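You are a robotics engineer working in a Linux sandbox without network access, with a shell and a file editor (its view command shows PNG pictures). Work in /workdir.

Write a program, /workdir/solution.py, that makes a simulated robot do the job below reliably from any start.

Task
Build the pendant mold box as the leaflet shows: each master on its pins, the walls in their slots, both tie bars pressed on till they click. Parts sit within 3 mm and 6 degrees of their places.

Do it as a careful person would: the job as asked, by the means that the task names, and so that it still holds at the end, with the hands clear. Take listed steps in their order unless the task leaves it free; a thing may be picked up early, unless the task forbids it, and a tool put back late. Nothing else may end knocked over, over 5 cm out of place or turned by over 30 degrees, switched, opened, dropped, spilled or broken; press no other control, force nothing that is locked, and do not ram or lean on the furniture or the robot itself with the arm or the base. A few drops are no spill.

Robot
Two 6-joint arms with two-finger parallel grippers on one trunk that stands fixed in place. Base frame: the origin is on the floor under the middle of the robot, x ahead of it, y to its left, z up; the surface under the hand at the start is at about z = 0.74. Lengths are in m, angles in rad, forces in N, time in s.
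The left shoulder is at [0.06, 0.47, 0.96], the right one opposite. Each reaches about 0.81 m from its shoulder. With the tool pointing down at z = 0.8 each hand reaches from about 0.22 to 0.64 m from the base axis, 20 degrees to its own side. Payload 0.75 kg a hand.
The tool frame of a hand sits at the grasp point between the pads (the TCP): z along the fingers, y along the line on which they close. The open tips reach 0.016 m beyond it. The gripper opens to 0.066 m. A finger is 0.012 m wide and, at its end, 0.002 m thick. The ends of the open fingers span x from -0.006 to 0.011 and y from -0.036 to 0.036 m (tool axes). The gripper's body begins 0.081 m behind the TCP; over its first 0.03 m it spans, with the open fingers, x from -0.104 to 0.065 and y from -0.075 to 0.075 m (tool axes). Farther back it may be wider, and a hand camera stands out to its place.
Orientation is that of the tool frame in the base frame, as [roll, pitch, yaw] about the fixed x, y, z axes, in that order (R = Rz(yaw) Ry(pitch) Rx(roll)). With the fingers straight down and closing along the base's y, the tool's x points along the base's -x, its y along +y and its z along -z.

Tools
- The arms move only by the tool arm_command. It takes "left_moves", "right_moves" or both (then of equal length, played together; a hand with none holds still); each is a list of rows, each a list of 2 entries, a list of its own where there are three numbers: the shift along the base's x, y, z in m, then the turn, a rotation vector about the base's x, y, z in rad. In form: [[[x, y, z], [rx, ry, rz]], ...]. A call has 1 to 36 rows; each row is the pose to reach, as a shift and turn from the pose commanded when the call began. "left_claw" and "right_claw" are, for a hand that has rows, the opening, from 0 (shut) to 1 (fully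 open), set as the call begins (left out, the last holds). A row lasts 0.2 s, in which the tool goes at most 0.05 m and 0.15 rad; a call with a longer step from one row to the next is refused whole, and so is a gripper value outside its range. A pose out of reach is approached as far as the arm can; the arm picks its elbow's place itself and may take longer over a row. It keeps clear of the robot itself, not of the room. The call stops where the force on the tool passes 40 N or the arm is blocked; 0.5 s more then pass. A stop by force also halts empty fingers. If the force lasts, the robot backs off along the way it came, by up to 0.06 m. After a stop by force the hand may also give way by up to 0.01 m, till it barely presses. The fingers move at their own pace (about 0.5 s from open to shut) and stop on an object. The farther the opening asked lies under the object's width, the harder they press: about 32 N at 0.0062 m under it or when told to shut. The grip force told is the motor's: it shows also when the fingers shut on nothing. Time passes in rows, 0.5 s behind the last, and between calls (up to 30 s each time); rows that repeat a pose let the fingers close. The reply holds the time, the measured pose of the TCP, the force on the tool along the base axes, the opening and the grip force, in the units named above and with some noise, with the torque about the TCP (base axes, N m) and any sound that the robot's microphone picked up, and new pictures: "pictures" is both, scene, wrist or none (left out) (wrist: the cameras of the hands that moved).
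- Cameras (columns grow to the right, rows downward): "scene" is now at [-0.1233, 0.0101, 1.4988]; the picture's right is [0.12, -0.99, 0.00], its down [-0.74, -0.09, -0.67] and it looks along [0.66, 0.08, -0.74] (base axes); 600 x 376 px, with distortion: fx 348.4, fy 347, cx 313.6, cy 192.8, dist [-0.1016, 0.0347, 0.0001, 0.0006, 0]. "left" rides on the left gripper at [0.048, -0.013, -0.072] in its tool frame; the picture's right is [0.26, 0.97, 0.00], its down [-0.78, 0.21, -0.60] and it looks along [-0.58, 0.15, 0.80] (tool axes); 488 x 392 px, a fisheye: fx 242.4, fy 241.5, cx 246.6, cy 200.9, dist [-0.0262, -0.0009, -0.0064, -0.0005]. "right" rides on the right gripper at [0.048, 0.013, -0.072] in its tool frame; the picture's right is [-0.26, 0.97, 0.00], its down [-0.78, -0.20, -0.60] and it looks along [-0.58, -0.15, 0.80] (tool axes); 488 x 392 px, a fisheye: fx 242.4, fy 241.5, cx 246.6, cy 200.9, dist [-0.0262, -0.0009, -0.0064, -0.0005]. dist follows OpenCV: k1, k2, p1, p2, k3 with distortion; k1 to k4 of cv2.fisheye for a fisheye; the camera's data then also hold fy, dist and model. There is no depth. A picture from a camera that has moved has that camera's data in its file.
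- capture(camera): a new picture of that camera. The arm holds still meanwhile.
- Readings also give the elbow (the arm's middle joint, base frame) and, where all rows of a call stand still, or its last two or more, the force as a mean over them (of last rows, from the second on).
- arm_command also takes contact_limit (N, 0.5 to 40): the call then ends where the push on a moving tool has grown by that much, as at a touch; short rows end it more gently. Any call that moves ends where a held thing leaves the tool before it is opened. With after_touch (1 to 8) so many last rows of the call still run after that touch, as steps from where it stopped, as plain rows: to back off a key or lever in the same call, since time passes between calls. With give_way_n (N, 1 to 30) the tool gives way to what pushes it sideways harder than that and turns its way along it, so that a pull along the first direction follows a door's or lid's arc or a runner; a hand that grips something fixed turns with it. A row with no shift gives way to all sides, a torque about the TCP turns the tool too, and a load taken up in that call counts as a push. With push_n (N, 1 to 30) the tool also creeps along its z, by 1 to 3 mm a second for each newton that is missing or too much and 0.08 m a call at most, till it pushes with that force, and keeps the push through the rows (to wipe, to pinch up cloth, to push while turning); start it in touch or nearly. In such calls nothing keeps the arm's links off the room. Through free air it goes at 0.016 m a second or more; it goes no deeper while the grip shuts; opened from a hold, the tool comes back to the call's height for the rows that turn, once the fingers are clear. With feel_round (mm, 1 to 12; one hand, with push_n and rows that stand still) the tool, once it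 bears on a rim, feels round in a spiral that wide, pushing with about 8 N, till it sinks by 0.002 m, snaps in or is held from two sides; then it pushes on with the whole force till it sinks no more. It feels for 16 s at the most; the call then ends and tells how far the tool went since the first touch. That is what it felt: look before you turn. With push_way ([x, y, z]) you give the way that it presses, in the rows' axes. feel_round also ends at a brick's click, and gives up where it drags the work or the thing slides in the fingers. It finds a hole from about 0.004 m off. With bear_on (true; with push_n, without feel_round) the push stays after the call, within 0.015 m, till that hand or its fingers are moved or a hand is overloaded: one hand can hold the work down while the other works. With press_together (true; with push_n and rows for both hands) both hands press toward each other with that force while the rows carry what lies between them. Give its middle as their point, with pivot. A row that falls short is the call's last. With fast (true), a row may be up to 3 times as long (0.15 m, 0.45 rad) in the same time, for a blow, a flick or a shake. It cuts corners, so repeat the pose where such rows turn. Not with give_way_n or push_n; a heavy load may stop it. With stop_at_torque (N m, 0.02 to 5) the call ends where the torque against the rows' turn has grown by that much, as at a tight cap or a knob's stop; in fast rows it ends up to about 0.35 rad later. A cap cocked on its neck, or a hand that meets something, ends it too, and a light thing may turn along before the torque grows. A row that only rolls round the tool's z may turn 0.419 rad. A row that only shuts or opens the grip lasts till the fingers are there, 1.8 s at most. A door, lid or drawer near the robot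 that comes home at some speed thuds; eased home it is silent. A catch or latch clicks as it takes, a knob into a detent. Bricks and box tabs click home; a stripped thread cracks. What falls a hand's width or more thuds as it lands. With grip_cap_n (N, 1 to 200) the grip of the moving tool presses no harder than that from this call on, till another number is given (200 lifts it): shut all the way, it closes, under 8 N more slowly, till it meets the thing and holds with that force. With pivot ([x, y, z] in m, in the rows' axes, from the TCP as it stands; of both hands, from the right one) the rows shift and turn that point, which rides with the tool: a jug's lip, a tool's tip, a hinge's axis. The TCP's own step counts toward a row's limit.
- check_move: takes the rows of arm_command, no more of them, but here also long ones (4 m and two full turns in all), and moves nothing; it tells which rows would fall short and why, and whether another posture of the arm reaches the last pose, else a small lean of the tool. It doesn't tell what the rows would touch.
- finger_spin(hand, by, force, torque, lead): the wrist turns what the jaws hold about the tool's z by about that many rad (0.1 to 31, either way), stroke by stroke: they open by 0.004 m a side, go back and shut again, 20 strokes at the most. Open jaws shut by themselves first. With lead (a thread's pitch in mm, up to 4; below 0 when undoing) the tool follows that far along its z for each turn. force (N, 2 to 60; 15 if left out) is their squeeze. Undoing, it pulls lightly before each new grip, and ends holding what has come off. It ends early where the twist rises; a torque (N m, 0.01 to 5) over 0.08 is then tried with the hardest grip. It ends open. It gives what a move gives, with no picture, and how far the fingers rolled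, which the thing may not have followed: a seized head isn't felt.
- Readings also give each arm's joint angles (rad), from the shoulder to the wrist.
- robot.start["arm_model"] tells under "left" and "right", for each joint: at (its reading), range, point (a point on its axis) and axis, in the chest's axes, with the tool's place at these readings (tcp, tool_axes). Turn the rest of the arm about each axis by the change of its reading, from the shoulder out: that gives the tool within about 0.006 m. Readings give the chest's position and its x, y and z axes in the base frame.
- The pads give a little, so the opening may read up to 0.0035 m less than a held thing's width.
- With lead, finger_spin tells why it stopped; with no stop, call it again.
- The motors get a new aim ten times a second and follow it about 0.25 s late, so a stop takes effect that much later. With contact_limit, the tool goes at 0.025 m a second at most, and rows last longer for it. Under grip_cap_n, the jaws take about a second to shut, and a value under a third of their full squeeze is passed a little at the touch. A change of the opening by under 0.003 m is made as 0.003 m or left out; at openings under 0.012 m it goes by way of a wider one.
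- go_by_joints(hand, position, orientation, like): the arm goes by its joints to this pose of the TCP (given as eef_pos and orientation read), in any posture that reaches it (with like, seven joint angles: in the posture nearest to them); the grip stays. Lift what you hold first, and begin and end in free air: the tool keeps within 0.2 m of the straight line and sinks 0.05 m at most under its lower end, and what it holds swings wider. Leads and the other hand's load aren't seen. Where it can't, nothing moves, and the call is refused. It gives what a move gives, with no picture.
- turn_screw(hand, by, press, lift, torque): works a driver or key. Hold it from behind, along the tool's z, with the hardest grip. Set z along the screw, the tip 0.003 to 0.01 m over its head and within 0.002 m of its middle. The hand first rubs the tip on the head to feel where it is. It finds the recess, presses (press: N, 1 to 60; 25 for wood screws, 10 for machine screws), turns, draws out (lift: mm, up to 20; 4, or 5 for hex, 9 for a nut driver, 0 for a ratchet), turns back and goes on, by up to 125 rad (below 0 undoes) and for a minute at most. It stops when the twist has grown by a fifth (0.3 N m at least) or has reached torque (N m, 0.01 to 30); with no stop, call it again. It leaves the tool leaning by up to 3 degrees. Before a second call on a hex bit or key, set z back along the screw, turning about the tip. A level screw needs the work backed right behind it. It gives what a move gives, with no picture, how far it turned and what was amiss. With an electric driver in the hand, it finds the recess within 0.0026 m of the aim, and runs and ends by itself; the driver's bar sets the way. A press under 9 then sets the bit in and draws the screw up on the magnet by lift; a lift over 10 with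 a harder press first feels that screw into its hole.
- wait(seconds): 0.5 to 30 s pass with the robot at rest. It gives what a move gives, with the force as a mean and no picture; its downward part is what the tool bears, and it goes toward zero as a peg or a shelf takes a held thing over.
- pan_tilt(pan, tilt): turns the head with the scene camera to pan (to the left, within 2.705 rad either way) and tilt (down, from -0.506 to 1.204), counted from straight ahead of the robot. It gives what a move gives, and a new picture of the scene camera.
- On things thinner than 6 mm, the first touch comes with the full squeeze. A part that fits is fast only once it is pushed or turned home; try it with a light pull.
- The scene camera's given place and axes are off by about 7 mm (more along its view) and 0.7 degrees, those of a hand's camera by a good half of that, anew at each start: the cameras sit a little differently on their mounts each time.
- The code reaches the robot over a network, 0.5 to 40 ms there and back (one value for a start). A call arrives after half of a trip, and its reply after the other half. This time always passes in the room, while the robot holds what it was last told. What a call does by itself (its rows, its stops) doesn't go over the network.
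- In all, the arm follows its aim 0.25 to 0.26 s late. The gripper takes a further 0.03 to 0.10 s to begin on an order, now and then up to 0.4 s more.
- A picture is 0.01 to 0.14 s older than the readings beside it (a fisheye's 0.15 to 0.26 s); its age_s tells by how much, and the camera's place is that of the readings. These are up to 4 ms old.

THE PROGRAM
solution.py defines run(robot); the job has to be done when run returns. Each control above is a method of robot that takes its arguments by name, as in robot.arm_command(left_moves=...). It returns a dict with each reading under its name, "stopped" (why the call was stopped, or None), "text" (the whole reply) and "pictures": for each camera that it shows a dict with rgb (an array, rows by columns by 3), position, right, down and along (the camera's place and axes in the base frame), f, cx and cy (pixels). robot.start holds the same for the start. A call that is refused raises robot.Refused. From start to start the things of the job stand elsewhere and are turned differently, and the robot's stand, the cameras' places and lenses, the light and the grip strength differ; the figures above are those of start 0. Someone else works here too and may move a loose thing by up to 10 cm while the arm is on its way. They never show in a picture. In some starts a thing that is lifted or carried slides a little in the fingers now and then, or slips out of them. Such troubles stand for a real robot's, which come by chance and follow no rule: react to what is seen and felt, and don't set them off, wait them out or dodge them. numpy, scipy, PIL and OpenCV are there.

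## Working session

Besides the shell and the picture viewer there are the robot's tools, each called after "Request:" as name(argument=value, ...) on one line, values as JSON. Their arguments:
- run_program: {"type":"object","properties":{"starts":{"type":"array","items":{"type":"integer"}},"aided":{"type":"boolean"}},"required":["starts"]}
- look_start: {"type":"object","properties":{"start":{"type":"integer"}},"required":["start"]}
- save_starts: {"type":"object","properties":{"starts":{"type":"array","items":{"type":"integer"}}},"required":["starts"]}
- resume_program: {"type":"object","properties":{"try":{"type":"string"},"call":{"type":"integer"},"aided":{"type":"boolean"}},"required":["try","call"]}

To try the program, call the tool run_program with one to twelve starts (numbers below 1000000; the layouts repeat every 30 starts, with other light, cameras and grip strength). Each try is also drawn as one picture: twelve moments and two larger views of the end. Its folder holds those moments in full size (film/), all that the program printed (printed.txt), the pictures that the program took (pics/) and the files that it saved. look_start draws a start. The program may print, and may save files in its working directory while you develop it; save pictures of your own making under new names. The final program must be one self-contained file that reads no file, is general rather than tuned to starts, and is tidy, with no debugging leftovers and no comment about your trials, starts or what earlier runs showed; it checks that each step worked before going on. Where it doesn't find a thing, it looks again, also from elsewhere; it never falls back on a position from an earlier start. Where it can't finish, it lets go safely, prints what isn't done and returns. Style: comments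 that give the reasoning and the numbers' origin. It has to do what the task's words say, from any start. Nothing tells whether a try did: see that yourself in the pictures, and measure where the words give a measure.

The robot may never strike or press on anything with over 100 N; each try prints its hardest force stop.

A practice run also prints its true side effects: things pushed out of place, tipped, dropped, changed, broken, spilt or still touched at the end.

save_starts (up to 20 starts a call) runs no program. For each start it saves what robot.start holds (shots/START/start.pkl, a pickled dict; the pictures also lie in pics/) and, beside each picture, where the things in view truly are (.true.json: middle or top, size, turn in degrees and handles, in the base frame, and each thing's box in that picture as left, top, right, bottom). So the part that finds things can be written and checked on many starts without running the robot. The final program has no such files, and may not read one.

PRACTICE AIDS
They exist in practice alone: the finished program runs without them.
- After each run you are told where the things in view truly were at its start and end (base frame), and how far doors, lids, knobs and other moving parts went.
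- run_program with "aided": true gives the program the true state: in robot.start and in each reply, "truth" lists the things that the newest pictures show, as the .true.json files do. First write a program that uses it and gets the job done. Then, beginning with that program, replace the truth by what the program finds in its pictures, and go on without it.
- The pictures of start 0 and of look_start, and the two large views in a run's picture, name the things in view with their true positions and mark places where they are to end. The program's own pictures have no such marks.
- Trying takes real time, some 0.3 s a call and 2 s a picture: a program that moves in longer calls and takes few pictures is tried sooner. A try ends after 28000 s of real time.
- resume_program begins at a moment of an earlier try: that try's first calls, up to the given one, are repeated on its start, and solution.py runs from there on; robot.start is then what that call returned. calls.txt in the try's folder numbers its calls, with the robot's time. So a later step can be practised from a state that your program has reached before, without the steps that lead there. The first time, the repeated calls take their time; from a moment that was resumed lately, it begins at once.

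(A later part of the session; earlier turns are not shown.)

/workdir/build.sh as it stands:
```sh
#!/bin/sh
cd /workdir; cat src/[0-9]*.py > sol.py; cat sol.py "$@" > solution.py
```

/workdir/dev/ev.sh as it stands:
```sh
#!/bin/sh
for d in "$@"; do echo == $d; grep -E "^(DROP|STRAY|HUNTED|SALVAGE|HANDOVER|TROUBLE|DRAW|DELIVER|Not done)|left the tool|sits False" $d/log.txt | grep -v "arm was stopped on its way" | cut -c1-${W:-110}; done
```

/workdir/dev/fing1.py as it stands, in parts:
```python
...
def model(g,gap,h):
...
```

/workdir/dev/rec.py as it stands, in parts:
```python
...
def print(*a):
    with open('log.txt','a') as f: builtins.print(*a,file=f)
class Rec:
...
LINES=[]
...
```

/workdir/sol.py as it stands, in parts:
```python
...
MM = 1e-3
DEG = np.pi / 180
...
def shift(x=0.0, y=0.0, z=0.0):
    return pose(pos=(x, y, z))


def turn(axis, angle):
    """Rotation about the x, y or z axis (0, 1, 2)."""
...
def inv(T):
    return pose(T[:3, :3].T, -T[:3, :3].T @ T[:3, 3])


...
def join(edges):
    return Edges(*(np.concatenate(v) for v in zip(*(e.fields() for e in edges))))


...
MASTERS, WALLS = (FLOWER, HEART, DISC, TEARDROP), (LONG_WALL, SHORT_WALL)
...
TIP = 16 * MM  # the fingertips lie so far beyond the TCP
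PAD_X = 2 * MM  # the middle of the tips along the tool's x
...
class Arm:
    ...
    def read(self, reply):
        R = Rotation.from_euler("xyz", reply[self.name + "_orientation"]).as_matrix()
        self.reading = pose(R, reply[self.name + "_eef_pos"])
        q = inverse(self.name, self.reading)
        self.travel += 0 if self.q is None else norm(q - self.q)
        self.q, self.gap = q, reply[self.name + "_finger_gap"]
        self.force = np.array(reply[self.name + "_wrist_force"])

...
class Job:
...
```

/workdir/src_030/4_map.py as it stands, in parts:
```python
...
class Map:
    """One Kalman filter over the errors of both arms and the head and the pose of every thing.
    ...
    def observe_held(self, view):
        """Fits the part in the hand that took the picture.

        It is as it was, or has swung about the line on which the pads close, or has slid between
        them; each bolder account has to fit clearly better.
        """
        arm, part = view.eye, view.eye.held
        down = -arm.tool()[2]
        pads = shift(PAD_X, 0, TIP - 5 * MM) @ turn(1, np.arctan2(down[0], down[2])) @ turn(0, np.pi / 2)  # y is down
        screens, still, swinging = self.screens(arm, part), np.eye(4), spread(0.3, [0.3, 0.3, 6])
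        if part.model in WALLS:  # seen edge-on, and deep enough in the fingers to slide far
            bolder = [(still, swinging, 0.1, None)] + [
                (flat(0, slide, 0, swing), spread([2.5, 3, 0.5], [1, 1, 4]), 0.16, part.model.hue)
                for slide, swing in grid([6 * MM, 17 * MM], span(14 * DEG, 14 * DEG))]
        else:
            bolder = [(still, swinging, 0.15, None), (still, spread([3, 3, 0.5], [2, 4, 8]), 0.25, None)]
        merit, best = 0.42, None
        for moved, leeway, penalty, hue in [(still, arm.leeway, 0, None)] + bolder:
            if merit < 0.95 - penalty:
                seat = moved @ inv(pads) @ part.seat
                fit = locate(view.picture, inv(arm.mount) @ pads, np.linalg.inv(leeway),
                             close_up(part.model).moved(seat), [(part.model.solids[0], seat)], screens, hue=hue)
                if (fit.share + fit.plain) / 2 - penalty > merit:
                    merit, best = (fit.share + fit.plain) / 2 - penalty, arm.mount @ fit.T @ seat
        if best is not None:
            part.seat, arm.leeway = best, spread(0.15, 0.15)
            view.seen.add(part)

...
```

```bash
cd /workdir && n=$(grep -n "TROUBLE\[309\]" runs/034_start409/log.txt | cut -d: -f1); m=$(grep -n "TROUBLE\[410\]" runs/034_start409/log.txt | cut -d: -f1); echo $n $m; sed -n "$((n-14)),$((n+3))p" runs/034_start409/log.txt | cut -c1-190; echo ...;  sed -n "$((m-34)),${m}p" runs/034_start409/log.txt | cut -c1-190
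```

```text
194 273
  L80[291] l 3.2s seen:ba,sh | held short sh0.27/0.71/0.82/0.82/0.66/0.84/0.79/0.65 d[ -7.2   0.5 -10.9  -0.1   7.1   0.2] | base sh0.83 m2 d[ 0.1  0.6  0.1 -0.3 -0.1  0.2]
  L81[295] l 3.5s seen:ba,sh | held short sh0.63/0.64/0.74/0.87/0.86/0.49/0.51/0.48 d[ 5.8  0.2 -2.4 -0.3 -4.7 -0.5] | base sh0.86 m0 d[-0.7 -0.1 -0.3  0.1  0.1  0. ]
  L82[299] l 3.0s seen:ba,sh | held short sh0.77/0.77/0.68/0.75/0.65/0.51/0.55/0.56 d[-0.  0.  0. -0. -0.  0.] | base sh0.84 m1 d[-0.   0.6  0.2  0.1  0.2  0.1]
  hover[299] [ 0.2  0.7 49.7 -0.1  0.1 -0.1] lag0.0 F[-0. -1. -0.] gap4.0
  down[300] [ 0.8 -0.1 44.  -0.4 -0.2  0.1] lag-0.0 F[1. 0. 0.] gap4.0
  down[301] [-1.2  2.1 40.1  0.4  0.2 -0. ] lag-0.0 F[-2.  4. -1.] gap4.0
  down[302] [ 0.8 -1.5 37.6 -0.5 -0.3 -0.1] lag-0.0 F[0. 0. 5.] gap4.0
  L83[303] l 0.8s seen:ba,sh | held short sh0.81/0.82 d[ 0.  0.  0. -0. -0. -0.] | base sh0.83 m1 d[-0.1 -0.9  0.1 -0.3 -0.2  0. ]
  down[304] [ 0.7 -1.8 34.2 -0.3 -0.2 -0.1] lag-0.0 F[-3.  5.  5.] gap4.0
  down[305] [ 1.2  0.3 26.4  0.3  0.2  0. ] lag2.3 F[-2.  6.  6.] gap4.0
  down[306] [ 1.   1.4 19.2  0.5  0.1 -0.1] lag1.9 F[-1.  5. 10.] gap4.0
  down[307] [ 1.2  0.9 18.5  0.3  0.1 -0.1] lag2.0 F[-1.  8. 15.] gap4.0
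  borne[307] [ 1.2  0.9 18.5  0.3  0.1 -0.1] lag0.0 F[-1.  8. 15.] gap4.0
  L84[309] l 3.1s seen:ba,sh | held short sh0.31/0.53/0.50/0.71/0.77/0.55/0.60/0.58 d[  4.6   0.1  -2.2  -0.2 -12.5  -0. ] | base sh0.85 m2 d[ 0.8 -0.8 -0.2 -0.1  0.1 -0.4]
TROUBLE[309] the short wall has swung in the fingers
DELIVER[311] left short wall
  L85[312] l 3.0s seen:ba,sh | held short sh0.65/0.69/0.69/0.67/0.76/0.59/0.52/0.54 d[ 0.1 -0.  -0.  -0.  -0.   0. ] | base sh0.85 m2 d[ 0.   1.1  0.2  0.2  0.2 -0.3]
INSERT[312] left short wall
...
  L98[368] l 2.5s seen:ba,sh | held short sh0.49/0.47/0.57/0.62/0.54/0.60/0.57/0.56 d[ 0. -0. -0. -0. -0.  0.] | base sh0.89 m4 d[-0.6  1.2 -1.7  0.   0.  -0. ]
  L99[372] l 2.5s seen:ba,sh | held short sh0.51/0.54/0.60/0.54/0.57/0.60/0.57/0.54 d[ 0.1  0.  -0.   0.  -0.  -0. ] | base sh0.90 m6 d[ 0.6 -1.4  1.4 -0.4 -0.1  0. ]
  hover[372] [ 0.  -1.8 46.8 -0.2  0.1 -0.1] lag0.0 F[-0. -2. -1.] gap4.0
  down[373] [-1.3  1.7 39.6  0.6  0.3  0. ] lag-0.0 F[-2.  5. -2.] gap4.0
  down[374] [-0.9  1.1 35.1  0.6  0.2  0.3] lag-0.0 F[-1.  6. -0.] gap4.0
  L100[375] l 2.3s seen:ba,sh | held short sh0.58/0.61/0.59/0.59/0.57/0.51/0.54/0.54 d[-0.  0.  0.  0. -0. -0.] | base sh0.90 m2 d[-0.1  0.   0.5 -0.2 -0.2  0.1]
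  down[376] [-0.1  0.  26.  -0.1 -0.1 -0.1] lag-0.0 F[ 3. -6. -1.] gap4.0
  down[377] [-0.4  0.3 18.2 -0.2 -0.1 -0.2] lag-0.0 F[ 1. -2. -0.] gap4.0
  down[378] [ 0.2 -2.3 13.6 -0.6 -0.3 -0.3] lag-0.0 F[-0. -0.  2.] gap4.0
  down[379] [ 0.5 -3.2 12.3 -1.1 -0.5 -0.2] lag2.3 F[-1. -4. 10.] gap4.0
  down[380] [ 0.3 -3.3 12.  -1.  -0.3 -0.1] lag4.6 F[ 1. -2. 10.] gap4.0
  borne[380] [ 0.3 -3.3 12.  -1.  -0.3 -0.1] lag0.0 F[ 1. -2. 10.] gap4.0
  L101[382] l 2.6s seen:ba,sh | held short sh0.49/0.51/0.60/0.58/0.58/0.50/0.61/0.57 d[-0.1  0.   0.   0.   0.  -0. ] | base sh0.89 m1 d[ 0.1  0.4  0.2 -0.3 -0.  -0. ]
  L102[387] l 2.6s seen:ba,ra,sh | held short sh0.59/0.60/0.57/0.62/0.57/0.62/0.53/0.55 d[ 0.2 -0.  -0.  -0.  -0.   0. ] | base sh0.90 m1 d[-0.3  0.6  0.1 -0.1 -0.  -0. ]
  L103[390] l 2.5s seen:ba,sh | held short sh0.51/0.53/0.56/0.54/0.59/0.58/0.56/0.61 d[-0. -0.  0.  0.  0.  0.] | base sh0.88 m4 d[ 0.2 -1.3 -1.2 -0.5  0.  -0.3]
  hover[390] [ 1.6 -0.7 48.1 -0.5 -0.1  0.2] lag0.0 F[ 2. -6.  0.] gap4.0
  down[391] [ 0.4  1.4 40.9 -0.2  0.   0.1] lag-0.0 F[ 1. -2. -0.] gap4.0
  down[392] [ 0.   2.7 41.1  0.1  0.1  0.1] lag-0.0 F[-2.  5.  0.] gap4.0
  down[393] [-0.2  1.3 38.1 -0.1  0.1  0.1] lag2.3 F[-2.  5.  1.] gap4.0
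  down[394] [ 0.4  0.2 37.9 -0.4  0.   0. ] lag1.5 F[-2.  4.  0.] gap4.0
  down[395] [ 0.2  1.9 34.9  0.1  0.   0. ] lag3.7 F[-1.  1. -0.] gap4.0
  L104[396] l 2.5s seen:ba,sh | held short sh0.55/0.62/0.57/0.54/0.58/0.53/0.52/0.50 d[ 0.1  0.  -0.   0.  -0.   0. ] | base sh0.88 m3 d[-0.2  0.2  1.4 -0.2  0.  -0.2]
  down[397] [-0.5  2.9 23.2 -0.   0.1  0.2] lag2.9 F[-0. -1.  0.] gap4.0
  down[398] [ 1.5  0.7 18.5 -0.3 -0.4 -0. ] lag-0.0 F[-1.  3.  0.] gap4.0
  down[399] [ 0.3  2.1 10.6 -0.3 -0.2 -0. ] lag2.3 F[ 1. -1.  1.] gap4.0
  down[400] [ 2.5  1.   7.2 -0.6 -0.4  0.3] lag1.7 F[-1.  4.  2.] gap4.0
  down[401] [ 2.5  1.2  6.9 -0.4 -0.3  0.5] lag4.0 F[1. 1. 4.] gap4.0
  down[402] [ 2.6  0.4  4.6 -0.7 -0.4  0.4] lag6.0 F[ 4. -4.  4.] gap4.0
  down[403] [ 2.7  0.2  4.5 -0.8 -0.5  0.4] lag6.0 F[ 3. -4.  6.] gap4.0
  borne[403] [ 2.7  0.2  4.5 -0.8 -0.5  0.4] lag0.0 F[ 3. -4.  6.] gap4.0
  L105[407] l 0.6s seen:ba | 
  sits False short sh0.60 m5 d[ 0.  -0.6 -0.1  0.4 -0.2  4.1]
  L106[409] l 0.4s seen:ba,ra | 
  sits False short sh0.80 m12 d[-0.   2.   0.2 -1.6 -0.3  4.4]
TROUBLE[410] the short wall does not sit in its place
```

```bash
cd /workdir && sed -n '160,181p' runs/034_start409/log.txt | cut -c1-170; cd runs/034_start409 && python3 - <<'E'
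import cv2,numpy as np
ims=[]
for n in (77,79,80,81,83,84,85,90,94,98,102,104):
    im=cv2.imread('look%03d.jpg'%n)[0:520,330:730]
    im=cv2.resize(im,None,fx=0.66,fy=0.66,interpolation=cv2.INTER_AREA)
    cv2.putText(im,str(n),(5,20),0,0.7,(0,255,255),2);ims.append(im)
cv2.imwrite('/workdir/v/m1.png',np.vstack([np.hstack(ims[:6]),np.hstack(ims[6:])]))
E
```

```text
  L74[263] l 0.4s seen:ba,sh | held short sh0.94 d[ 0. -0.  0.  0.  0. -0.] | base sh0.85 m1 d[ 0.5 -0.6 -0.5 -0.1  0.1 -0.1]
  down[264] [ 0.6 -0.5 27.2  0.1  0.1  0.2] lag1.7 F[-1.  0.  1.] gap4.0
  down[265] [ 0.1 -1.6 19.4 -0.   0.1 -0.3] lag-0.0 F[-1.  0.  0.] gap4.0
  down[266] [ 0.7 -1.2 12.7 -0.3 -0.3  0. ] lag-0.0 F[-0. -0.  1.] gap4.0
  down[267] [ 1.  -1.6  5.9 -0.2 -0.3 -0.1] lag0.6 F[-3.  3.  0.] gap4.0
  down[268] [ 0.7 -0.6  3.5  0.1 -0.2 -0.1] lag1.1 F[-1. -1.  1.] gap4.0
  down[269] [ 0.9 -0.8  1.2  0.1 -0.2 -0.1] lag1.0 F[-0. -0.  1.] gap4.0
  down[270] [ 0.8 -0.5 -1.1  0.1 -0.2  0. ] lag1.0 F[ 0. -1.  1.] gap4.0
  down[271] [ 0.7 -1.6 -3.  -0.3 -0.1 -0.2] lag1.0 F[ 1. -1.  8.] gap4.0
  down[272] [ 0.6 -1.6 -2.9 -0.3 -0.1 -0.2] lag1.5 F[-4.  2.  2.] gap4.0
  down[273] [ 0.8 -1.7 -2.9 -0.2 -0.2 -0.2] lag3.8 F[-3.  4.  6.] gap4.0
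  borne[273] [ 0.8 -1.7 -2.9 -0.2 -0.2 -0.2] lag0.0 F[-3.  4.  6.] gap4.0
  L75[277] l 0.6s seen:ba | 
  sits True short sh0.80 m1 d[-0.7  0.   0.1 -0.  -0.6  0.4]
PICK[277] left short wall at [0.328 0.163] merit 4.0 lean 0 width 5
  L76[279] l 0.8s seen:ba,ra | 
  L77[283] l 0.6s seen:ba,ra | 
  L78[287] l 0.1s seen:ra,sh | held short sh0.92 d[-0.1  0.1 -0.1  0.2  0.  -0.1]
INSERT[287] left short wall
  L79[289] l 0.8s seen:ba,sh | held short sh0.90 d[-0.1 -0.   0.   0.  -0.   0. ] | base sh0.85 m7 d[-6.1  1.6 -0.2 -0.2  0.6  0. ]
  L80[291] l 3.2s seen:ba,sh | held short sh0.27/0.71/0.82/0.82/0.66/0.84/0.79/0.65 d[ -7.2   0.5 -10.9  -0.1   7.1   0.2] | base sh0.83 m2 d[ 0.1  0.6  0.1 -0.3 -0.1  0.
  L81[295] l 3.5s seen:ba,sh | held short sh0.63/0.64/0.74/0.87/0.86/0.49/0.51/0.48 d[ 5.8  0.2 -2.4 -0.3 -4.7 -0.5] | base sh0.86 m0 d[-0.7 -0.1 -0.3  0.1  0.1  0. ]
```

View /workdir/v/m1.png

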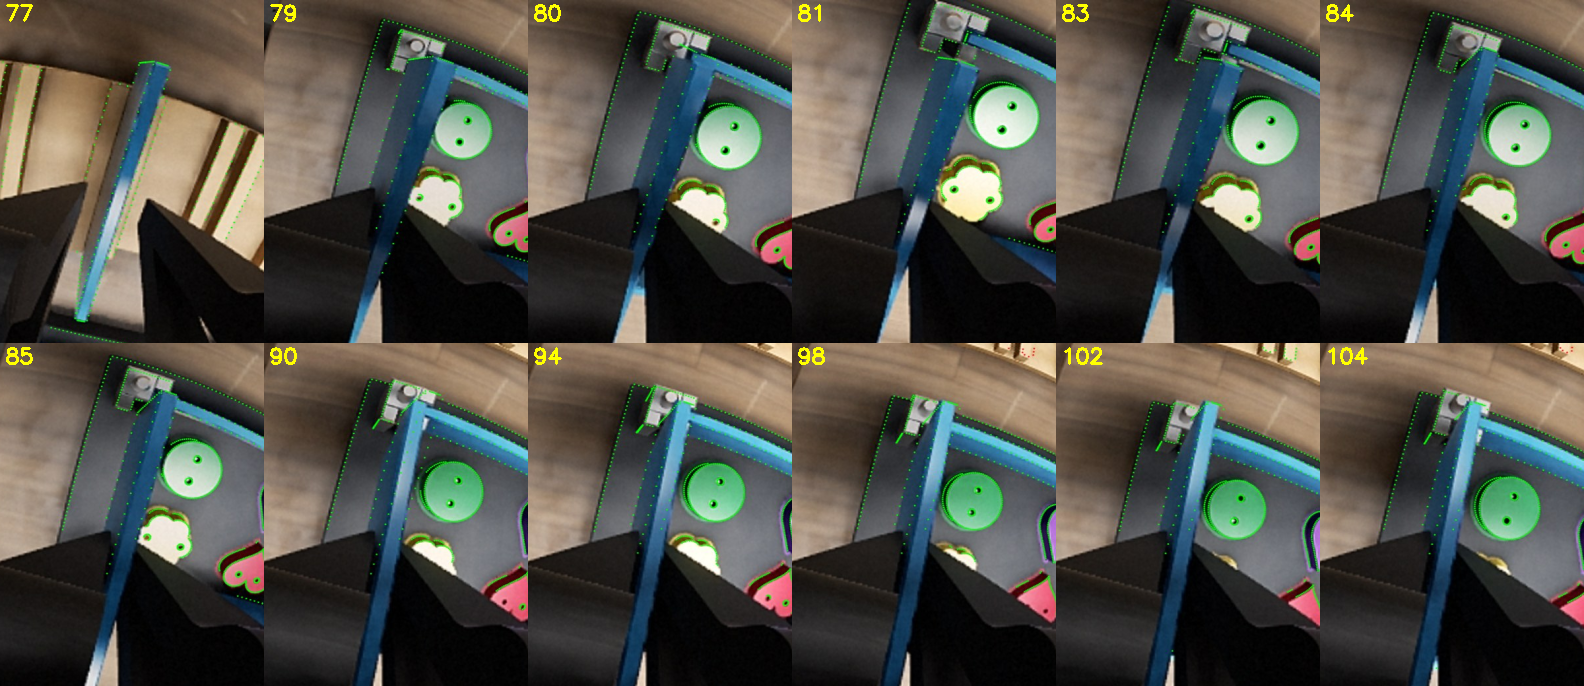

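```bash
cd /workdir && python3 - <<'E'
import glob,re,numpy as np,collections
H=collections.defaultdict(list);low=collections.defaultdict(list)
for f in sorted(glob.glob('runs/02[5-9]_*/log.txt')+glob.glob('runs/03*/log.txt')):
    for l in open(f):
        m=re.search(r'L(\d+)\[.*held (.{4,5}) sh([\d./]+) d',l)
        if not m: continue
        s=[float(x) for x in m[3].split('/')];k=m[2].strip()
        wall=k in('long','short')
        pen=([0,.1]+[.16]*6 if wall else [0,.15,.25])[:len(s)]
        i=int(np.argmax([a-b for a,b in zip(s,pen)]))
        H['wall' if wall else k].append(s[i])
        if wall and s[i]<0.7: low[f.split('/')[1]].append((int(m[1]),s[i]))
for k,v in H.items():
    print(k,len(v),np.histogram(v,[0,.42,.5,.55,.6,.65,.7,.75,.8,.85,.9,1.01])[0])
for k,v in low.items(): print(k,' '.join('%d:%.2f'%e for e in v)[:170])
E
```

```text
flowe 397 [  0   1   2   6  10  21  39  69  48  85 116]
heart 401 [  0   0   1   6  21  27  37  46  72  91 100]
disc 415 [  0   0   0   0   1   4  21  26  62  75 226]
teard 501 [  0   0   1   1   4   3  13  37  82 114 246]
wall 1620 [  3   5   8   5  12  18  36  91 228 420 794]
tie b 814 [  0   0   0   2   5   6  29 107 175 230 260]
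falle 47 [ 0  0  0  0  0  1  7  5  9  7 18]
025_start4 93:0.68
026_start1 86:0.67
027_start213 82:0.65 83:0.67 84:0.63
028_start255 97:0.61
028_start258 61:0.65 84:0.68 85:0.69
029_start262 90:0.66
029_start264 106:0.66 107:0.63 110:0.62 111:0.65 112:0.66
030_start280 58:0.63
030_start287 57:0.60 58:0.69
032_start312 110:0.61 111:0.67 112:0.52 113:0.49 114:0.52 116:0.54 117:0.48 118:0.66 119:0.39 120:0.39 121:0.28 180:0.62
032_start315 104:0.64 106:0.64 107:0.67
032_start323 84:0.69 85:0.64
034_start409 85:0.65 90:0.53 91:0.68 92:0.59 93:0.63 94:0.56 95:0.47 96:0.52 97:0.53 98:0.49 99:0.51 100:0.58 101:0.49 102:0.59 103:0.51 104:0.55
```

```bash
cd /workdir && python3 - <<'E'
import glob,re,numpy as np
for f in sorted(glob.glob('runs/02[5-9]_*/log.txt')+glob.glob('runs/03*/log.txt')):
    L=open(f).read().split('\n');rows=[]
    for j,l in enumerate(L):
        m=re.search(r'L(\d+)\[.*held (long |short) sh([\d./]+) d(\[[^\]]*\])',l)
        if m:
            s=[float(x) for x in m[3].split('/')];pen=([0,.1]+[.16]*6)[:len(s)]
            i=int(np.argmax([a-b for a,b in zip(s,pen)]));rows.append((int(m[1]),i,s[i],s[0],m[4],j))
    for k,r in enumerate(rows):
        if r[1] and r[2]<0.8:
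            nx=[x[3] for x in rows[k+1:k+4] if x[0]-r[0]<4]
            out=next((l[:38] for l in L[r[5]:] if re.match(r'\s*sits|TROUBLE|SET_DOWN',l)),'')
            d=np.array(r[4].strip('[]').split(),float)
            print(f.split('/')[1][:12],'L%d acc%d %.2f was%.2f'%r[:4],'dz%.0f sw%.0f'%(d[2],d[4]),nx,out.strip())
E
```

```text
025_start4 L91 acc1 0.79 was0.59 dz-0 sw-3 [0.72, 0.68, 0.76] TROUBLE[357] the short wall has swung
025_start6 L85 acc1 0.79 was0.49 dz0 sw-2 [0.6, 0.55, 0.87] TROUBLE[315] the short wall has swung
027_start218 L61 acc5 0.77 was0.30 dz-19 sw-26 [0.76, 0.73, 0.94] sits True long  sh0.96 m0 d[-0.   0.
028_start258 L62 acc1 0.74 was0.63 dz0 sw-1 [] sits True long  sh0.72 m0 d[ 0.  -0.
029_start264 L100 acc4 0.75 was0.27 dz-1 sw12 [0.73, 0.75, 0.8] TROUBLE[374] the short wall has swung
029_start264 L106 acc1 0.66 was0.23 dz0 sw10 [0.63] TROUBLE[395] the short wall has swung
029_start266 L53 acc1 0.79 was0.48 dz-1 sw-3 [0.59, 0.86] TROUBLE[182] the base was not where it
030_start270 L74 acc1 0.78 was0.24 dz-2 sw4 [0.69, 0.85, 0.84] sits True short sh0.65 m0 d[ 0.   0.
030_start279 L61 acc1 0.76 was0.53 dz-1 sw2 [0.78, 0.79, 0.77] sits True long  sh0.62 m0 d[-0.   0.
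030_start287 L57 acc2 0.60 was0.39 dz-10 sw11 [0.27, 0.69, 0.72] TROUBLE[209] the long wall has swung i
030_start287 L58 acc5 0.69 was0.27 dz-19 sw14 [0.69, 0.72, 0.74] TROUBLE[209] the long wall has swung i
032_start312 L111 acc7 0.67 was0.33 dz-8 sw9 [0.52, 0.49, 0.52] TROUBLE[381] the short wall has swung
032_start312 L115 acc1 0.73 was0.47 dz-1 sw5 [0.54, 0.48, 0.35] TROUBLE[409] the short wall has swung
032_start312 L118 acc6 0.66 was0.35 dz-22 sw4 [0.39, 0.39, 0.28] TROUBLE[409] the short wall has swung
032_start312 L177 acc1 0.74 was0.62 dz-1 sw-2 [0.8, 0.76, 0.35] TROUBLE[649] the short wall did not go
032_start312 L180 acc3 0.62 was0.35 dz-4 sw0 [0.19, 0.88, 0.87] TROUBLE[649] the short wall did not go
032_start315 L106 acc4 0.64 was0.30 dz-5 sw-11 [0.56, 0.52, 0.8] TROUBLE[377] the short wall has swung
032_start315 L107 acc1 0.67 was0.56 dz0 sw1 [0.52, 0.8, 0.82] sits True short sh0.86 m0 d[ 0.   0.
032_start315 L108 acc3 0.79 was0.52 dz-7 sw3 [0.8, 0.82, 0.87] sits True short sh0.86 m0 d[ 0.   0.
032_start323 L160 acc1 0.77 was0.59 dz0 sw1 [0.82, 0.86, 0.69] sits True short sh0.78 m0 d[-0.  -0.
032_start326 L55 acc1 0.78 was0.66 dz0 sw-1 [0.86, 0.91, 0.93] sits True long  sh0.69 m0 d[ 0.2  0.
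034_start409 L84 acc4 0.77 was0.31 dz-2 sw-12 [0.65, 0.71, 0.76] TROUBLE[309] the short wall has swung
034_start409 L91 acc3 0.68 was0.30 dz-7 sw-0 [0.59, 0.63, 0.26] sits False short sh0.60 m5 d[ 0.  -0
034_start409 L94 acc1 0.56 was0.26 dz0 sw-3 [0.47, 0.52, 0.53] sits False short sh0.60 m5 d[ 0.  -0
```

```bash
cd /workdir && cat dev/ed.py | head -20; python3 - <<'E'
p='src/4_map.py';s=open(p).read()
a='''        merit, best = 0.42, None
'''
b='''        # A wall's long edges agree wherever it has slid to, so more than half is asked of it.
        merit, best = 0.56 if part.model in WALLS else 0.42, None
'''
assert s.count(a)==1
open(p,'w').write(s.replace(a,b))
E
cat > dev/blind.py <<'E'


# ======== stress: a held wall can't be made out, and its seat is believed wrongly
_oh=Map.observe_held
BL={'rng':np.random.default_rng(int(time.time()*1000)%100000),'done':set(),'on':None}
def observe_held2(s,view):
    p=view.eye.held
    if BL['on'] is p: LINES.append('held BLIND');return
    return _oh(s,view)
Map.observe_held=observe_held2
_ins=Job.insert
def insert2(s,arm,carrier,seat,entry):
    p=arm.held
    if p.model in WALLS and p.model not in BL['done']:
        BL['done'].add(p.model);BL['on']=p;r=BL['rng']
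        dz,sw=r.uniform(0,15),r.uniform(-12,12)
        c=shift(PAD_X,0,TIP-5*MM)
        p.seat=c@shift(z=-dz*MM)@turn(1,sw*DEG)@inv(c)@p.seat
        print('TROUBLE BLIND[%d] %s dz %.0f swing %.0f'%(Rec.n,p.model.name,dz,sw))
    return _ins(s,arm,carrier,seat,entry)
Job.insert=insert2
_lg=Job.let_go
def let_go2(s,arm,play): BL['on']=None;return _lg(s,arm,play)
Job.let_go=let_go2
E
sed -n '120,175p' dev/rec.py; ./build.sh dev/rec.py dev/blind.py && python3 -c "import solution"
```

```text
import glob
def _file(a):
    fs=[f for f in sorted(glob.glob('/workdir/src/[0-9]*.py')) if a in open(f).read()]
    if len(fs)!=1 or open(fs[0]).read().count(a)!=1: print('!! FAILED',len(fs),repr(a[:70])); return None
    return fs[0]
def sub(a,b):
    f=_file(a)
    if f: s=open(f).read(); open(f,'w').write(s.replace(a,b))
def between(a,b,new):
    f=_file(a)
    if f:
        s=open(f).read(); i=s.index(a); j=len(s) if b is None else s.find(b,i)
        if j<0: print('!! FAILED end',b); return
        open(f,'w').write(s[:i]+new+s[j:])
_send=Arm.send
def send(s,commands,**o):
    r=_send(s,commands,**o);CALLS.append((Rec.n,s.name,r,s.command,s.reading,s.force,s.torque,s.sag,s.band,s.gap,o));return r
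Arm.send=send
_init=Job.__init__
def init(s,robot): Rec.job=s;_init(s,robot)
Job.__init__=init
_tinit=Trouble.__init__
def tinit(s,*a): print('TROUBLE[%d]'%Rec.n,*a);_tinit(s,*a)
Trouble.__init__=tinit
SAVE=True
_run=run
def run(robot):
    t0=time.time()
    try: _run(Proxy(robot))
    except Exception: print(traceback.format_exc()[-1500:]);builtins.print(traceback.format_exc()[-200:])
    pickle.dump(CALLS,open('calls.pkl','wb'))
    builtins.print('END placed',10-len(Rec.job.todo()),'latched',len(Rec.job.latched),'calls',Rec.n,'looks',Rec.looks,'real %.0fs cpu %.0fs'%(time.time()-t0,time.process_time()))
_do=Job.draw_out
def draw_out(s,part): print('DRAWOUT[%d]'%Rec.n,part.model.name,rpy(s.world.pose(part)));_do(s,part);print('DRAWN',part.spot.round(3))
Job.draw_out=draw_out
_att=Job.attempt
def attempt(s,a):
    r=_att(s,a)
    if r is not None and not isinstance(r,Trouble): print('TROUBLE-X',repr(r),''.join(traceback.format_tb(r.__traceback__)[-3:]))
    return r
Job.attempt=attempt
Rec.off=None
_lower=Job.lower
def lower(s,arm,target,off,entry):
    trace('hover',arm,off(),0);Rec.off=off
    try: r=_lower(s,arm,target,off,entry)
    finally: Rec.off=None
    trace('borne',arm,off());return r
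Job.lower=lower
_follow=Arm.follow
def follow(s,targets,step=.03,force=None,**o):
    r=_follow(s,targets,step,force,**o)
    if Rec.off: trace('down',s,Rec.off(),-force[2]*MM)
    return r
Arm.follow=follow
_press=Arm.press
def press(s,most): n=Rec.n;_press(s,most);print('  press',Rec.n-n,s.sounds,[round(c[5][2]) for c in CALLS[n-Rec.n:]])
Arm.press=press
```

Request:
run_program(starts=[412,413,414,415,416,417])

```text
start 412: the program ran to its end; ended at 965 s after 531 calls; force stops 0; side effects: none; picture: runs/035_start412/film.png
truly, at the start (base frame, m): mold box base middle [0.486, 0.124, 0.776], turned -38.0 degrees; heart master middle [0.316, -0.027, 0.746], turned 159.0 degrees; flower master middle [0.26, -0.19, 0.746], turned 131.0 degrees; teardrop master middle [0.329, 0.113, 0.746], turned -162.0 degrees; disc master middle [0.248, 0.069, 0.746], turned 31.0 degrees; long mold wall middle [0.254, 0.327, 0.77], turned -82.0 degrees; short mold wall middle [0.303, 0.334, 0.77], turned -82.0 degrees; long mold wall middle [0.353, 0.341, 0.77], turned -82.0 degrees; short mold wall middle [0.402, 0.347, 0.77], turned -82.0 degrees; tie bar middle [0.416, -0.084, 0.747], turned -14.0 degrees; tie bar middle [0.51, -0.094, 0.747], turned 18.0 degrees; wall rack middle [0.328, 0.337, 0.749], turned -82.0 degrees
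truly, at the end (base frame, m): mold box base middle [0.43, 0.162, 0.776], turned -54.0 degrees; heart master middle [0.43, 0.202, 0.762], turned -54.0 degrees; flower master middle [0.47, 0.149, 0.762], turned 126.0 degrees; teardrop master middle [0.392, 0.175, 0.762], turned -54.0 degrees; disc master middle [0.43, 0.121, 0.762], turned -51.0 degrees; long mold wall middle [0.386, 0.13, 0.778], turned -54.0 degrees; long mold wall middle [0.475, 0.194, 0.778], turned 126.0 degrees; short mold wall middle [0.474, 0.101, 0.778], turned 36.0 degrees; tie bar middle [0.476, 0.099, 0.808], turned 126.0 degrees; tie bar middle [0.384, 0.225, 0.808], turned -54.0 degrees; wall rack middle [0.324, 0.337, 0.749], turned -82.0 degrees
END placed 10 latched 2 calls 531 looks 144 real 1114s cpu 137s

start 413: the program ran to its end; ended at 885 s after 472 calls; force stops 0; side effects: none; picture: runs/035_start413/film.png
truly, at the start (base frame, m): mold box base middle [0.524, 0.1, 0.776], turned -176.0 degrees; heart master middle [0.282, 0.175, 0.746], turned 145.0 degrees; flower master middle [0.27, -0.023, 0.746], turned 123.0 degrees; teardrop master middle [0.361, 0.127, 0.746], turned -123.0 degrees; disc master middle [0.333, -0.094, 0.746], turned -180.0 degrees; long mold wall middle [0.401, 0.316, 0.77], turned -115.0 degrees; short mold wall middle [0.446, 0.295, 0.77], turned -115.0 degrees; long mold wall middle [0.492, 0.275, 0.77], turned -115.0 degrees; short mold wall middle [0.537, 0.254, 0.77], turned -115.0 degrees; tie bar middle [0.458, -0.119, 0.747], turned -179.0 degrees; tie bar middle [0.586, -0.047, 0.747], turned -72.0 degrees; wall rack middle [0.469, 0.285, 0.749], turned -115.0 degrees
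truly, at the end (base frame, m): mold box base middle [0.51, 0.104, 0.776], turned -172.0 degrees; heart master middle [0.546, 0.086, 0.762], turned -171.0 degrees; flower master middle [0.48, 0.076, 0.762], turned -171.0 degrees; teardrop master middle [0.539, 0.131, 0.762], turned -172.0 degrees; disc master middle [0.474, 0.123, 0.762], turned -171.0 degrees; long mold wall middle [0.502, 0.158, 0.778], turned 8.0 degrees; short mold wall middle [0.584, 0.114, 0.778], turned 98.0 degrees; long mold wall middle [0.518, 0.049, 0.778], turned -172.0 degrees; short mold wall middle [0.436, 0.093, 0.778], turned 98.0 degrees; tie bar middle [0.587, 0.115, 0.808], turned -172.0 degrees; tie bar middle [0.433, 0.093, 0.808], turned 8.0 degrees; wall rack middle [0.464, 0.287, 0.749], turned -115.0 degrees
END placed 10 latched 2 calls 472 looks 125 real 1033s cpu 135s

start 414: the program ran to its end; ended at 933 s after 516 calls; force stops 0; side effects: none; picture: runs/035_start414/film.png
truly, at the start (base frame, m): mold box base middle [0.528, 0.153, 0.776], turned 8.0 degrees; heart master middle [0.37, 0.126, 0.746], turned -37.0 degrees; flower master middle [0.366, -0.01, 0.746], turned -44.0 degrees; teardrop master middle [0.376, -0.187, 0.746], turned 176.0 degrees; disc master middle [0.556, 0.021, 0.746], turned 126.0 degrees; long mold wall middle [0.321, 0.311, 0.77], turned -63.0 degrees; short mold wall middle [0.365, 0.334, 0.77], turned -63.0 degrees; long mold wall middle [0.41, 0.357, 0.77], turned -63.0 degrees; short mold wall middle [0.454, 0.379, 0.77], turned -63.0 degrees; tie bar middle [0.404, -0.098, 0.747], turned -67.0 degrees; tie bar middle [0.594, -0.126, 0.747], turned -166.0 degrees; wall rack middle [0.387, 0.345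, 0.749], turned -63.0 degrees
truly, at the end (base frame, m): mold box base middle [0.528, 0.152, 0.776], turned 8.0 degrees; heart master middle [0.492, 0.171, 0.762], turned 8.0 degrees; flower master middle [0.558, 0.181, 0.762], turned 8.0 degrees; teardrop master middle [0.499, 0.125, 0.762], turned 8.0 degrees; disc master middle [0.564, 0.133, 0.762], turned -171.0 degrees; long mold wall middle [0.521, 0.207, 0.778], turned 8.0 degrees; short mold wall middle [0.453, 0.142, 0.778], turned 98.0 degrees; long mold wall middle [0.535, 0.098, 0.778], turned -172.0 degrees; short mold wall middle [0.602, 0.163, 0.778], turned 98.0 degrees; tie bar middle [0.451, 0.142, 0.808], turned 8.0 degrees; tie bar middle [0.605, 0.163, 0.808], turned -172.0 degrees; wall rack middle [0.387, 0.345, 0.749], turned -63.0 degrees
END placed 10 latched 2 calls 516 looks 136 real 1013s cpu 116s

start 415: the program ran to its end; ended at 868 s after 473 calls; force stops 0; side effects: none; picture: runs/035_start415/film.png
truly, at the start (base frame, m): mold box base middle [0.432, -0.042, 0.776], turned 91.0 degrees; heart master middle [0.253, 0.117, 0.746], turned -28.0 degrees; flower master middle [0.274, -0.09, 0.746], turned -12.0 degrees; teardrop master middle [0.247, -0.266, 0.746], turned -1.0 degrees; disc master middle [0.386, -0.319, 0.746], turned -65.0 degrees; long mold wall middle [0.321, 0.215, 0.77], turned -102.0 degrees; short mold wall middle [0.37, 0.204, 0.77], turned -102.0 degrees; long mold wall middle [0.419, 0.194, 0.77], turned -102.0 degrees; short mold wall middle [0.468, 0.184, 0.77], turned -102.0 degrees; tie bar middle [0.559, -0.244, 0.747], turned -139.0 degrees; tie bar middle [0.355, -0.24, 0.747], turned 86.0 degrees; wall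 rack middle [0.395, 0.199, 0.749], turned -102.0 degrees
truly, at the end (base frame, m): mold box base middle [0.393, 0.002, 0.776], turned 73.0 degrees; heart master middle [0.362, -0.023, 0.762], turned 73.0 degrees; flower master middle [0.38, 0.04, 0.762], turned -107.0 degrees; teardrop master middle [0.406, -0.036, 0.762], turned 72.0 degrees; disc master middle [0.426, 0.026, 0.762], turned 73.0 degrees; long mold wall middle [0.341, 0.018, 0.778], turned 73.0 degrees; short mold wall middle [0.416, 0.073, 0.778], turned 163.0 degrees; long mold wall middle [0.445, -0.015, 0.778], turned 73.0 degrees; short mold wall middle [0.371, -0.07, 0.778], turned 163.0 degrees; tie bar middle [0.37, -0.073, 0.808], turned -107.0 degrees; tie bar middle [0.416, 0.076, 0.808], turned 73.0 degrees; wall rack middle [0.391, 0.201, 0.749], turned -102.0 degrees
END placed 10 latched 2 calls 473 looks 125 real 1001s cpu 131s

start 416: the program ran to its end; ended at 1032 s after 542 calls; force stops 0; side effects: none; picture: runs/035_start416/film.png
truly, at the start (base frame, m): mold box base middle [0.483, 0.075, 0.776], turned -89.0 degrees; heart master middle [0.515, -0.106, 0.746], turned 25.0 degrees; flower master middle [0.294, -0.037, 0.746], turned -129.0 degrees; teardrop master middle [0.338, 0.056, 0.746], turned 12.0 degrees; disc master middle [0.294, -0.217, 0.746], turned -65.0 degrees; long mold wall middle [0.299, 0.335, 0.77], turned -122.0 degrees; short mold wall middle [0.341, 0.308, 0.77], turned -122.0 degrees; long mold wall middle [0.383, 0.282, 0.77], turned -122.0 degrees; short mold wall middle [0.425, 0.255, 0.77], turned -122.0 degrees; tie bar middle [0.299, -0.123, 0.747], turned 113.0 degrees; tie bar middle [0.444, -0.118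, 0.747], turned -2.0 degrees; wall rack middle [0.362, 0.295, 0.749], turned -122.0 degrees
truly, at the end (base frame, m): mold box base middle [0.483, 0.075, 0.776], turned -89.0 degrees; heart master middle [0.506, 0.108, 0.762], turned -89.0 degrees; flower master middle [0.508, 0.042, 0.762], turned -89.0 degrees; teardrop master middle [0.46, 0.107, 0.762], turned -89.0 degrees; disc master middle [0.46, 0.041, 0.762], turned 92.0 degrees; long mold wall middle [0.539, 0.075, 0.778], turned -89.0 degrees; short mold wall middle [0.483, 0.15, 0.778], turned -179.0 degrees; long mold wall middle [0.429, 0.074, 0.778], turned 91.0 degrees; short mold wall middle [0.485, -0.001, 0.778], turned -179.0 degrees; tie bar middle [0.482, 0.153, 0.808], turned -89.0 degrees; tie bar middle [0.485, -0.003, 0.808], turned -89.0 degrees; wall rack middle [0.361, 0.296, 0.749], turned -122.0 degrees
END placed 10 latched 2 calls 542 looks 147 real 1207s cpu 225s

start 417: the program ran to its end; ended at 883 s after 479 calls; force stops 0; side effects: none; picture: runs/035_start417/film.png
truly, at the start (base frame, m): mold box base middle [0.427, 0.053, 0.776], turned 165.0 degrees; heart master middle [0.319, -0.095, 0.746], turned 58.0 degrees; flower master middle [0.498, -0.164, 0.746], turned 81.0 degrees; teardrop master middle [0.233, -0.265, 0.746], turned 40.0 degrees; disc master middle [0.226, -0.149, 0.746], turned -107.0 degrees; long mold wall middle [0.243, 0.238, 0.77], turned -69.0 degrees; short mold wall middle [0.29, 0.257, 0.77], turned -69.0 degrees; long mold wall middle [0.336, 0.275, 0.77], turned -69.0 degrees; short mold wall middle [0.383, 0.293, 0.77], turned -69.0 degrees; tie bar middle [0.376, -0.158, 0.747], turned -180.0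 degrees; tie bar middle [0.249, 0.07, 0.747], turned -15.0 degrees; wall rack middle [0.313, 0.266, 0.749], turned -69.0 degrees; pendant mold box leaflet middle [0.739, -0.081, 0.873], turned -83.0 degrees
truly, at the end (base frame, m): mold box base middle [0.408, 0.076, 0.776], turned 166.0 degrees; heart master middle [0.435, 0.046, 0.762], turned 164.0 degrees; flower master middle [0.371, 0.061, 0.762], turned 166.0 degrees; teardrop master middle [0.446, 0.091, 0.762], turned 165.0 degrees; disc master middle [0.382, 0.108, 0.762], turned 166.0 degrees; long mold wall middle [0.422, 0.129, 0.778], turned -14.0 degrees; short mold wall middle [0.336, 0.094, 0.778], turned -104.0 degrees; long mold wall middle [0.395, 0.022, 0.778], turned 166.0 degrees; short mold wall middle [0.481, 0.057, 0.778], turned 76.0 degrees; tie bar middle [0.333, 0.095, 0.808], turned -14.0 degrees; tie bar middle [0.484, 0.057, 0.808], turned -14.0 degrees; wall rack middle [0.313, 0.266, 0.749], turned -69.0 degrees
END placed 10 latched 2 calls 479 looks 127 real 1018s cpu 134s
```

```bash
cd /workdir && cp final_033.py solution.py && W=95 dev/ev.sh runs/035_* | grep -v -E "DELIVER|not where it was expected"
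```

```text
== runs/035_start412
TROUBLE BLIND[186] long wall dz 10 swing -1
TROUBLE BLIND[316] short wall dz 13 swing -9
   [422] stopped in row 6 (left hand): the held thing left the tool; the commanded pose is now 
== runs/035_start413
TROUBLE BLIND[159] long wall dz 14 swing 10
HUNTED L52 tie bar [ 405. -109.  740.] rpy[ 0.  0. 90.] False
HUNTED L53 fallen long wall [452. -12. 740.] rpy[  0.   0. 173.] False
SALVAGE[182] right fallen long wall at [ 0.452 -0.012] merit 3.7 lean 9 width 45
HANDOVER[197] L57 right merit 10.4 [483.  31. 944.] rpy[135.  -5. 172.] grip [69.  1. 20.] [-21
TROUBLE BLIND[279] short wall dz 4 swing 2
TROUBLE[456] the tie bar did not click
== runs/035_start414
TROUBLE BLIND[176] long wall dz 1 swing 3
TROUBLE BLIND[270] short wall dz 4 swing -11
== runs/035_start415
TROUBLE BLIND[194] long wall dz 12 swing 12
TROUBLE BLIND[293] short wall dz 6 swing -0
== runs/035_start416
TROUBLE BLIND[160] long wall dz 4 swing -2
STRAY L67 18s long wall [586. 158. 738.] rpy[ -2.  -0. 105.] 
HUNTED L68 long wall [584. 158. 739.] rpy[ -1.   0. 105.] True
SALVAGE[242] left long wall at [0.584 0.158] merit 3.5 lean 9 width 5
TROUBLE BLIND[288] short wall dz 12 swing -2
   [499] stopped in row 7 (left hand): the held thing left the tool; the commanded pose is now 
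== runs/035_start417
HUNTED L11 flower master [ 502. -165.  740.] rpy[ 0.  0. 80.] False
TROUBLE BLIND[205] long wall dz 1 swing 6
TROUBLE BLIND[299] short wall dz 15 swing 12
STRAY L88 12s short wall [567. 113. 739.] rpy[ -2.   0. 106.] 
HUNTED L89 short wall [566. 112. 740.] rpy[ -1.  -0. 105.] True
SALVAGE[329] left short wall at [0.566 0.112] merit 3.7 lean 18 width 5
```

```bash
cd /workdir && ./build.sh dev/rec.py
```

```text
(no output)
```

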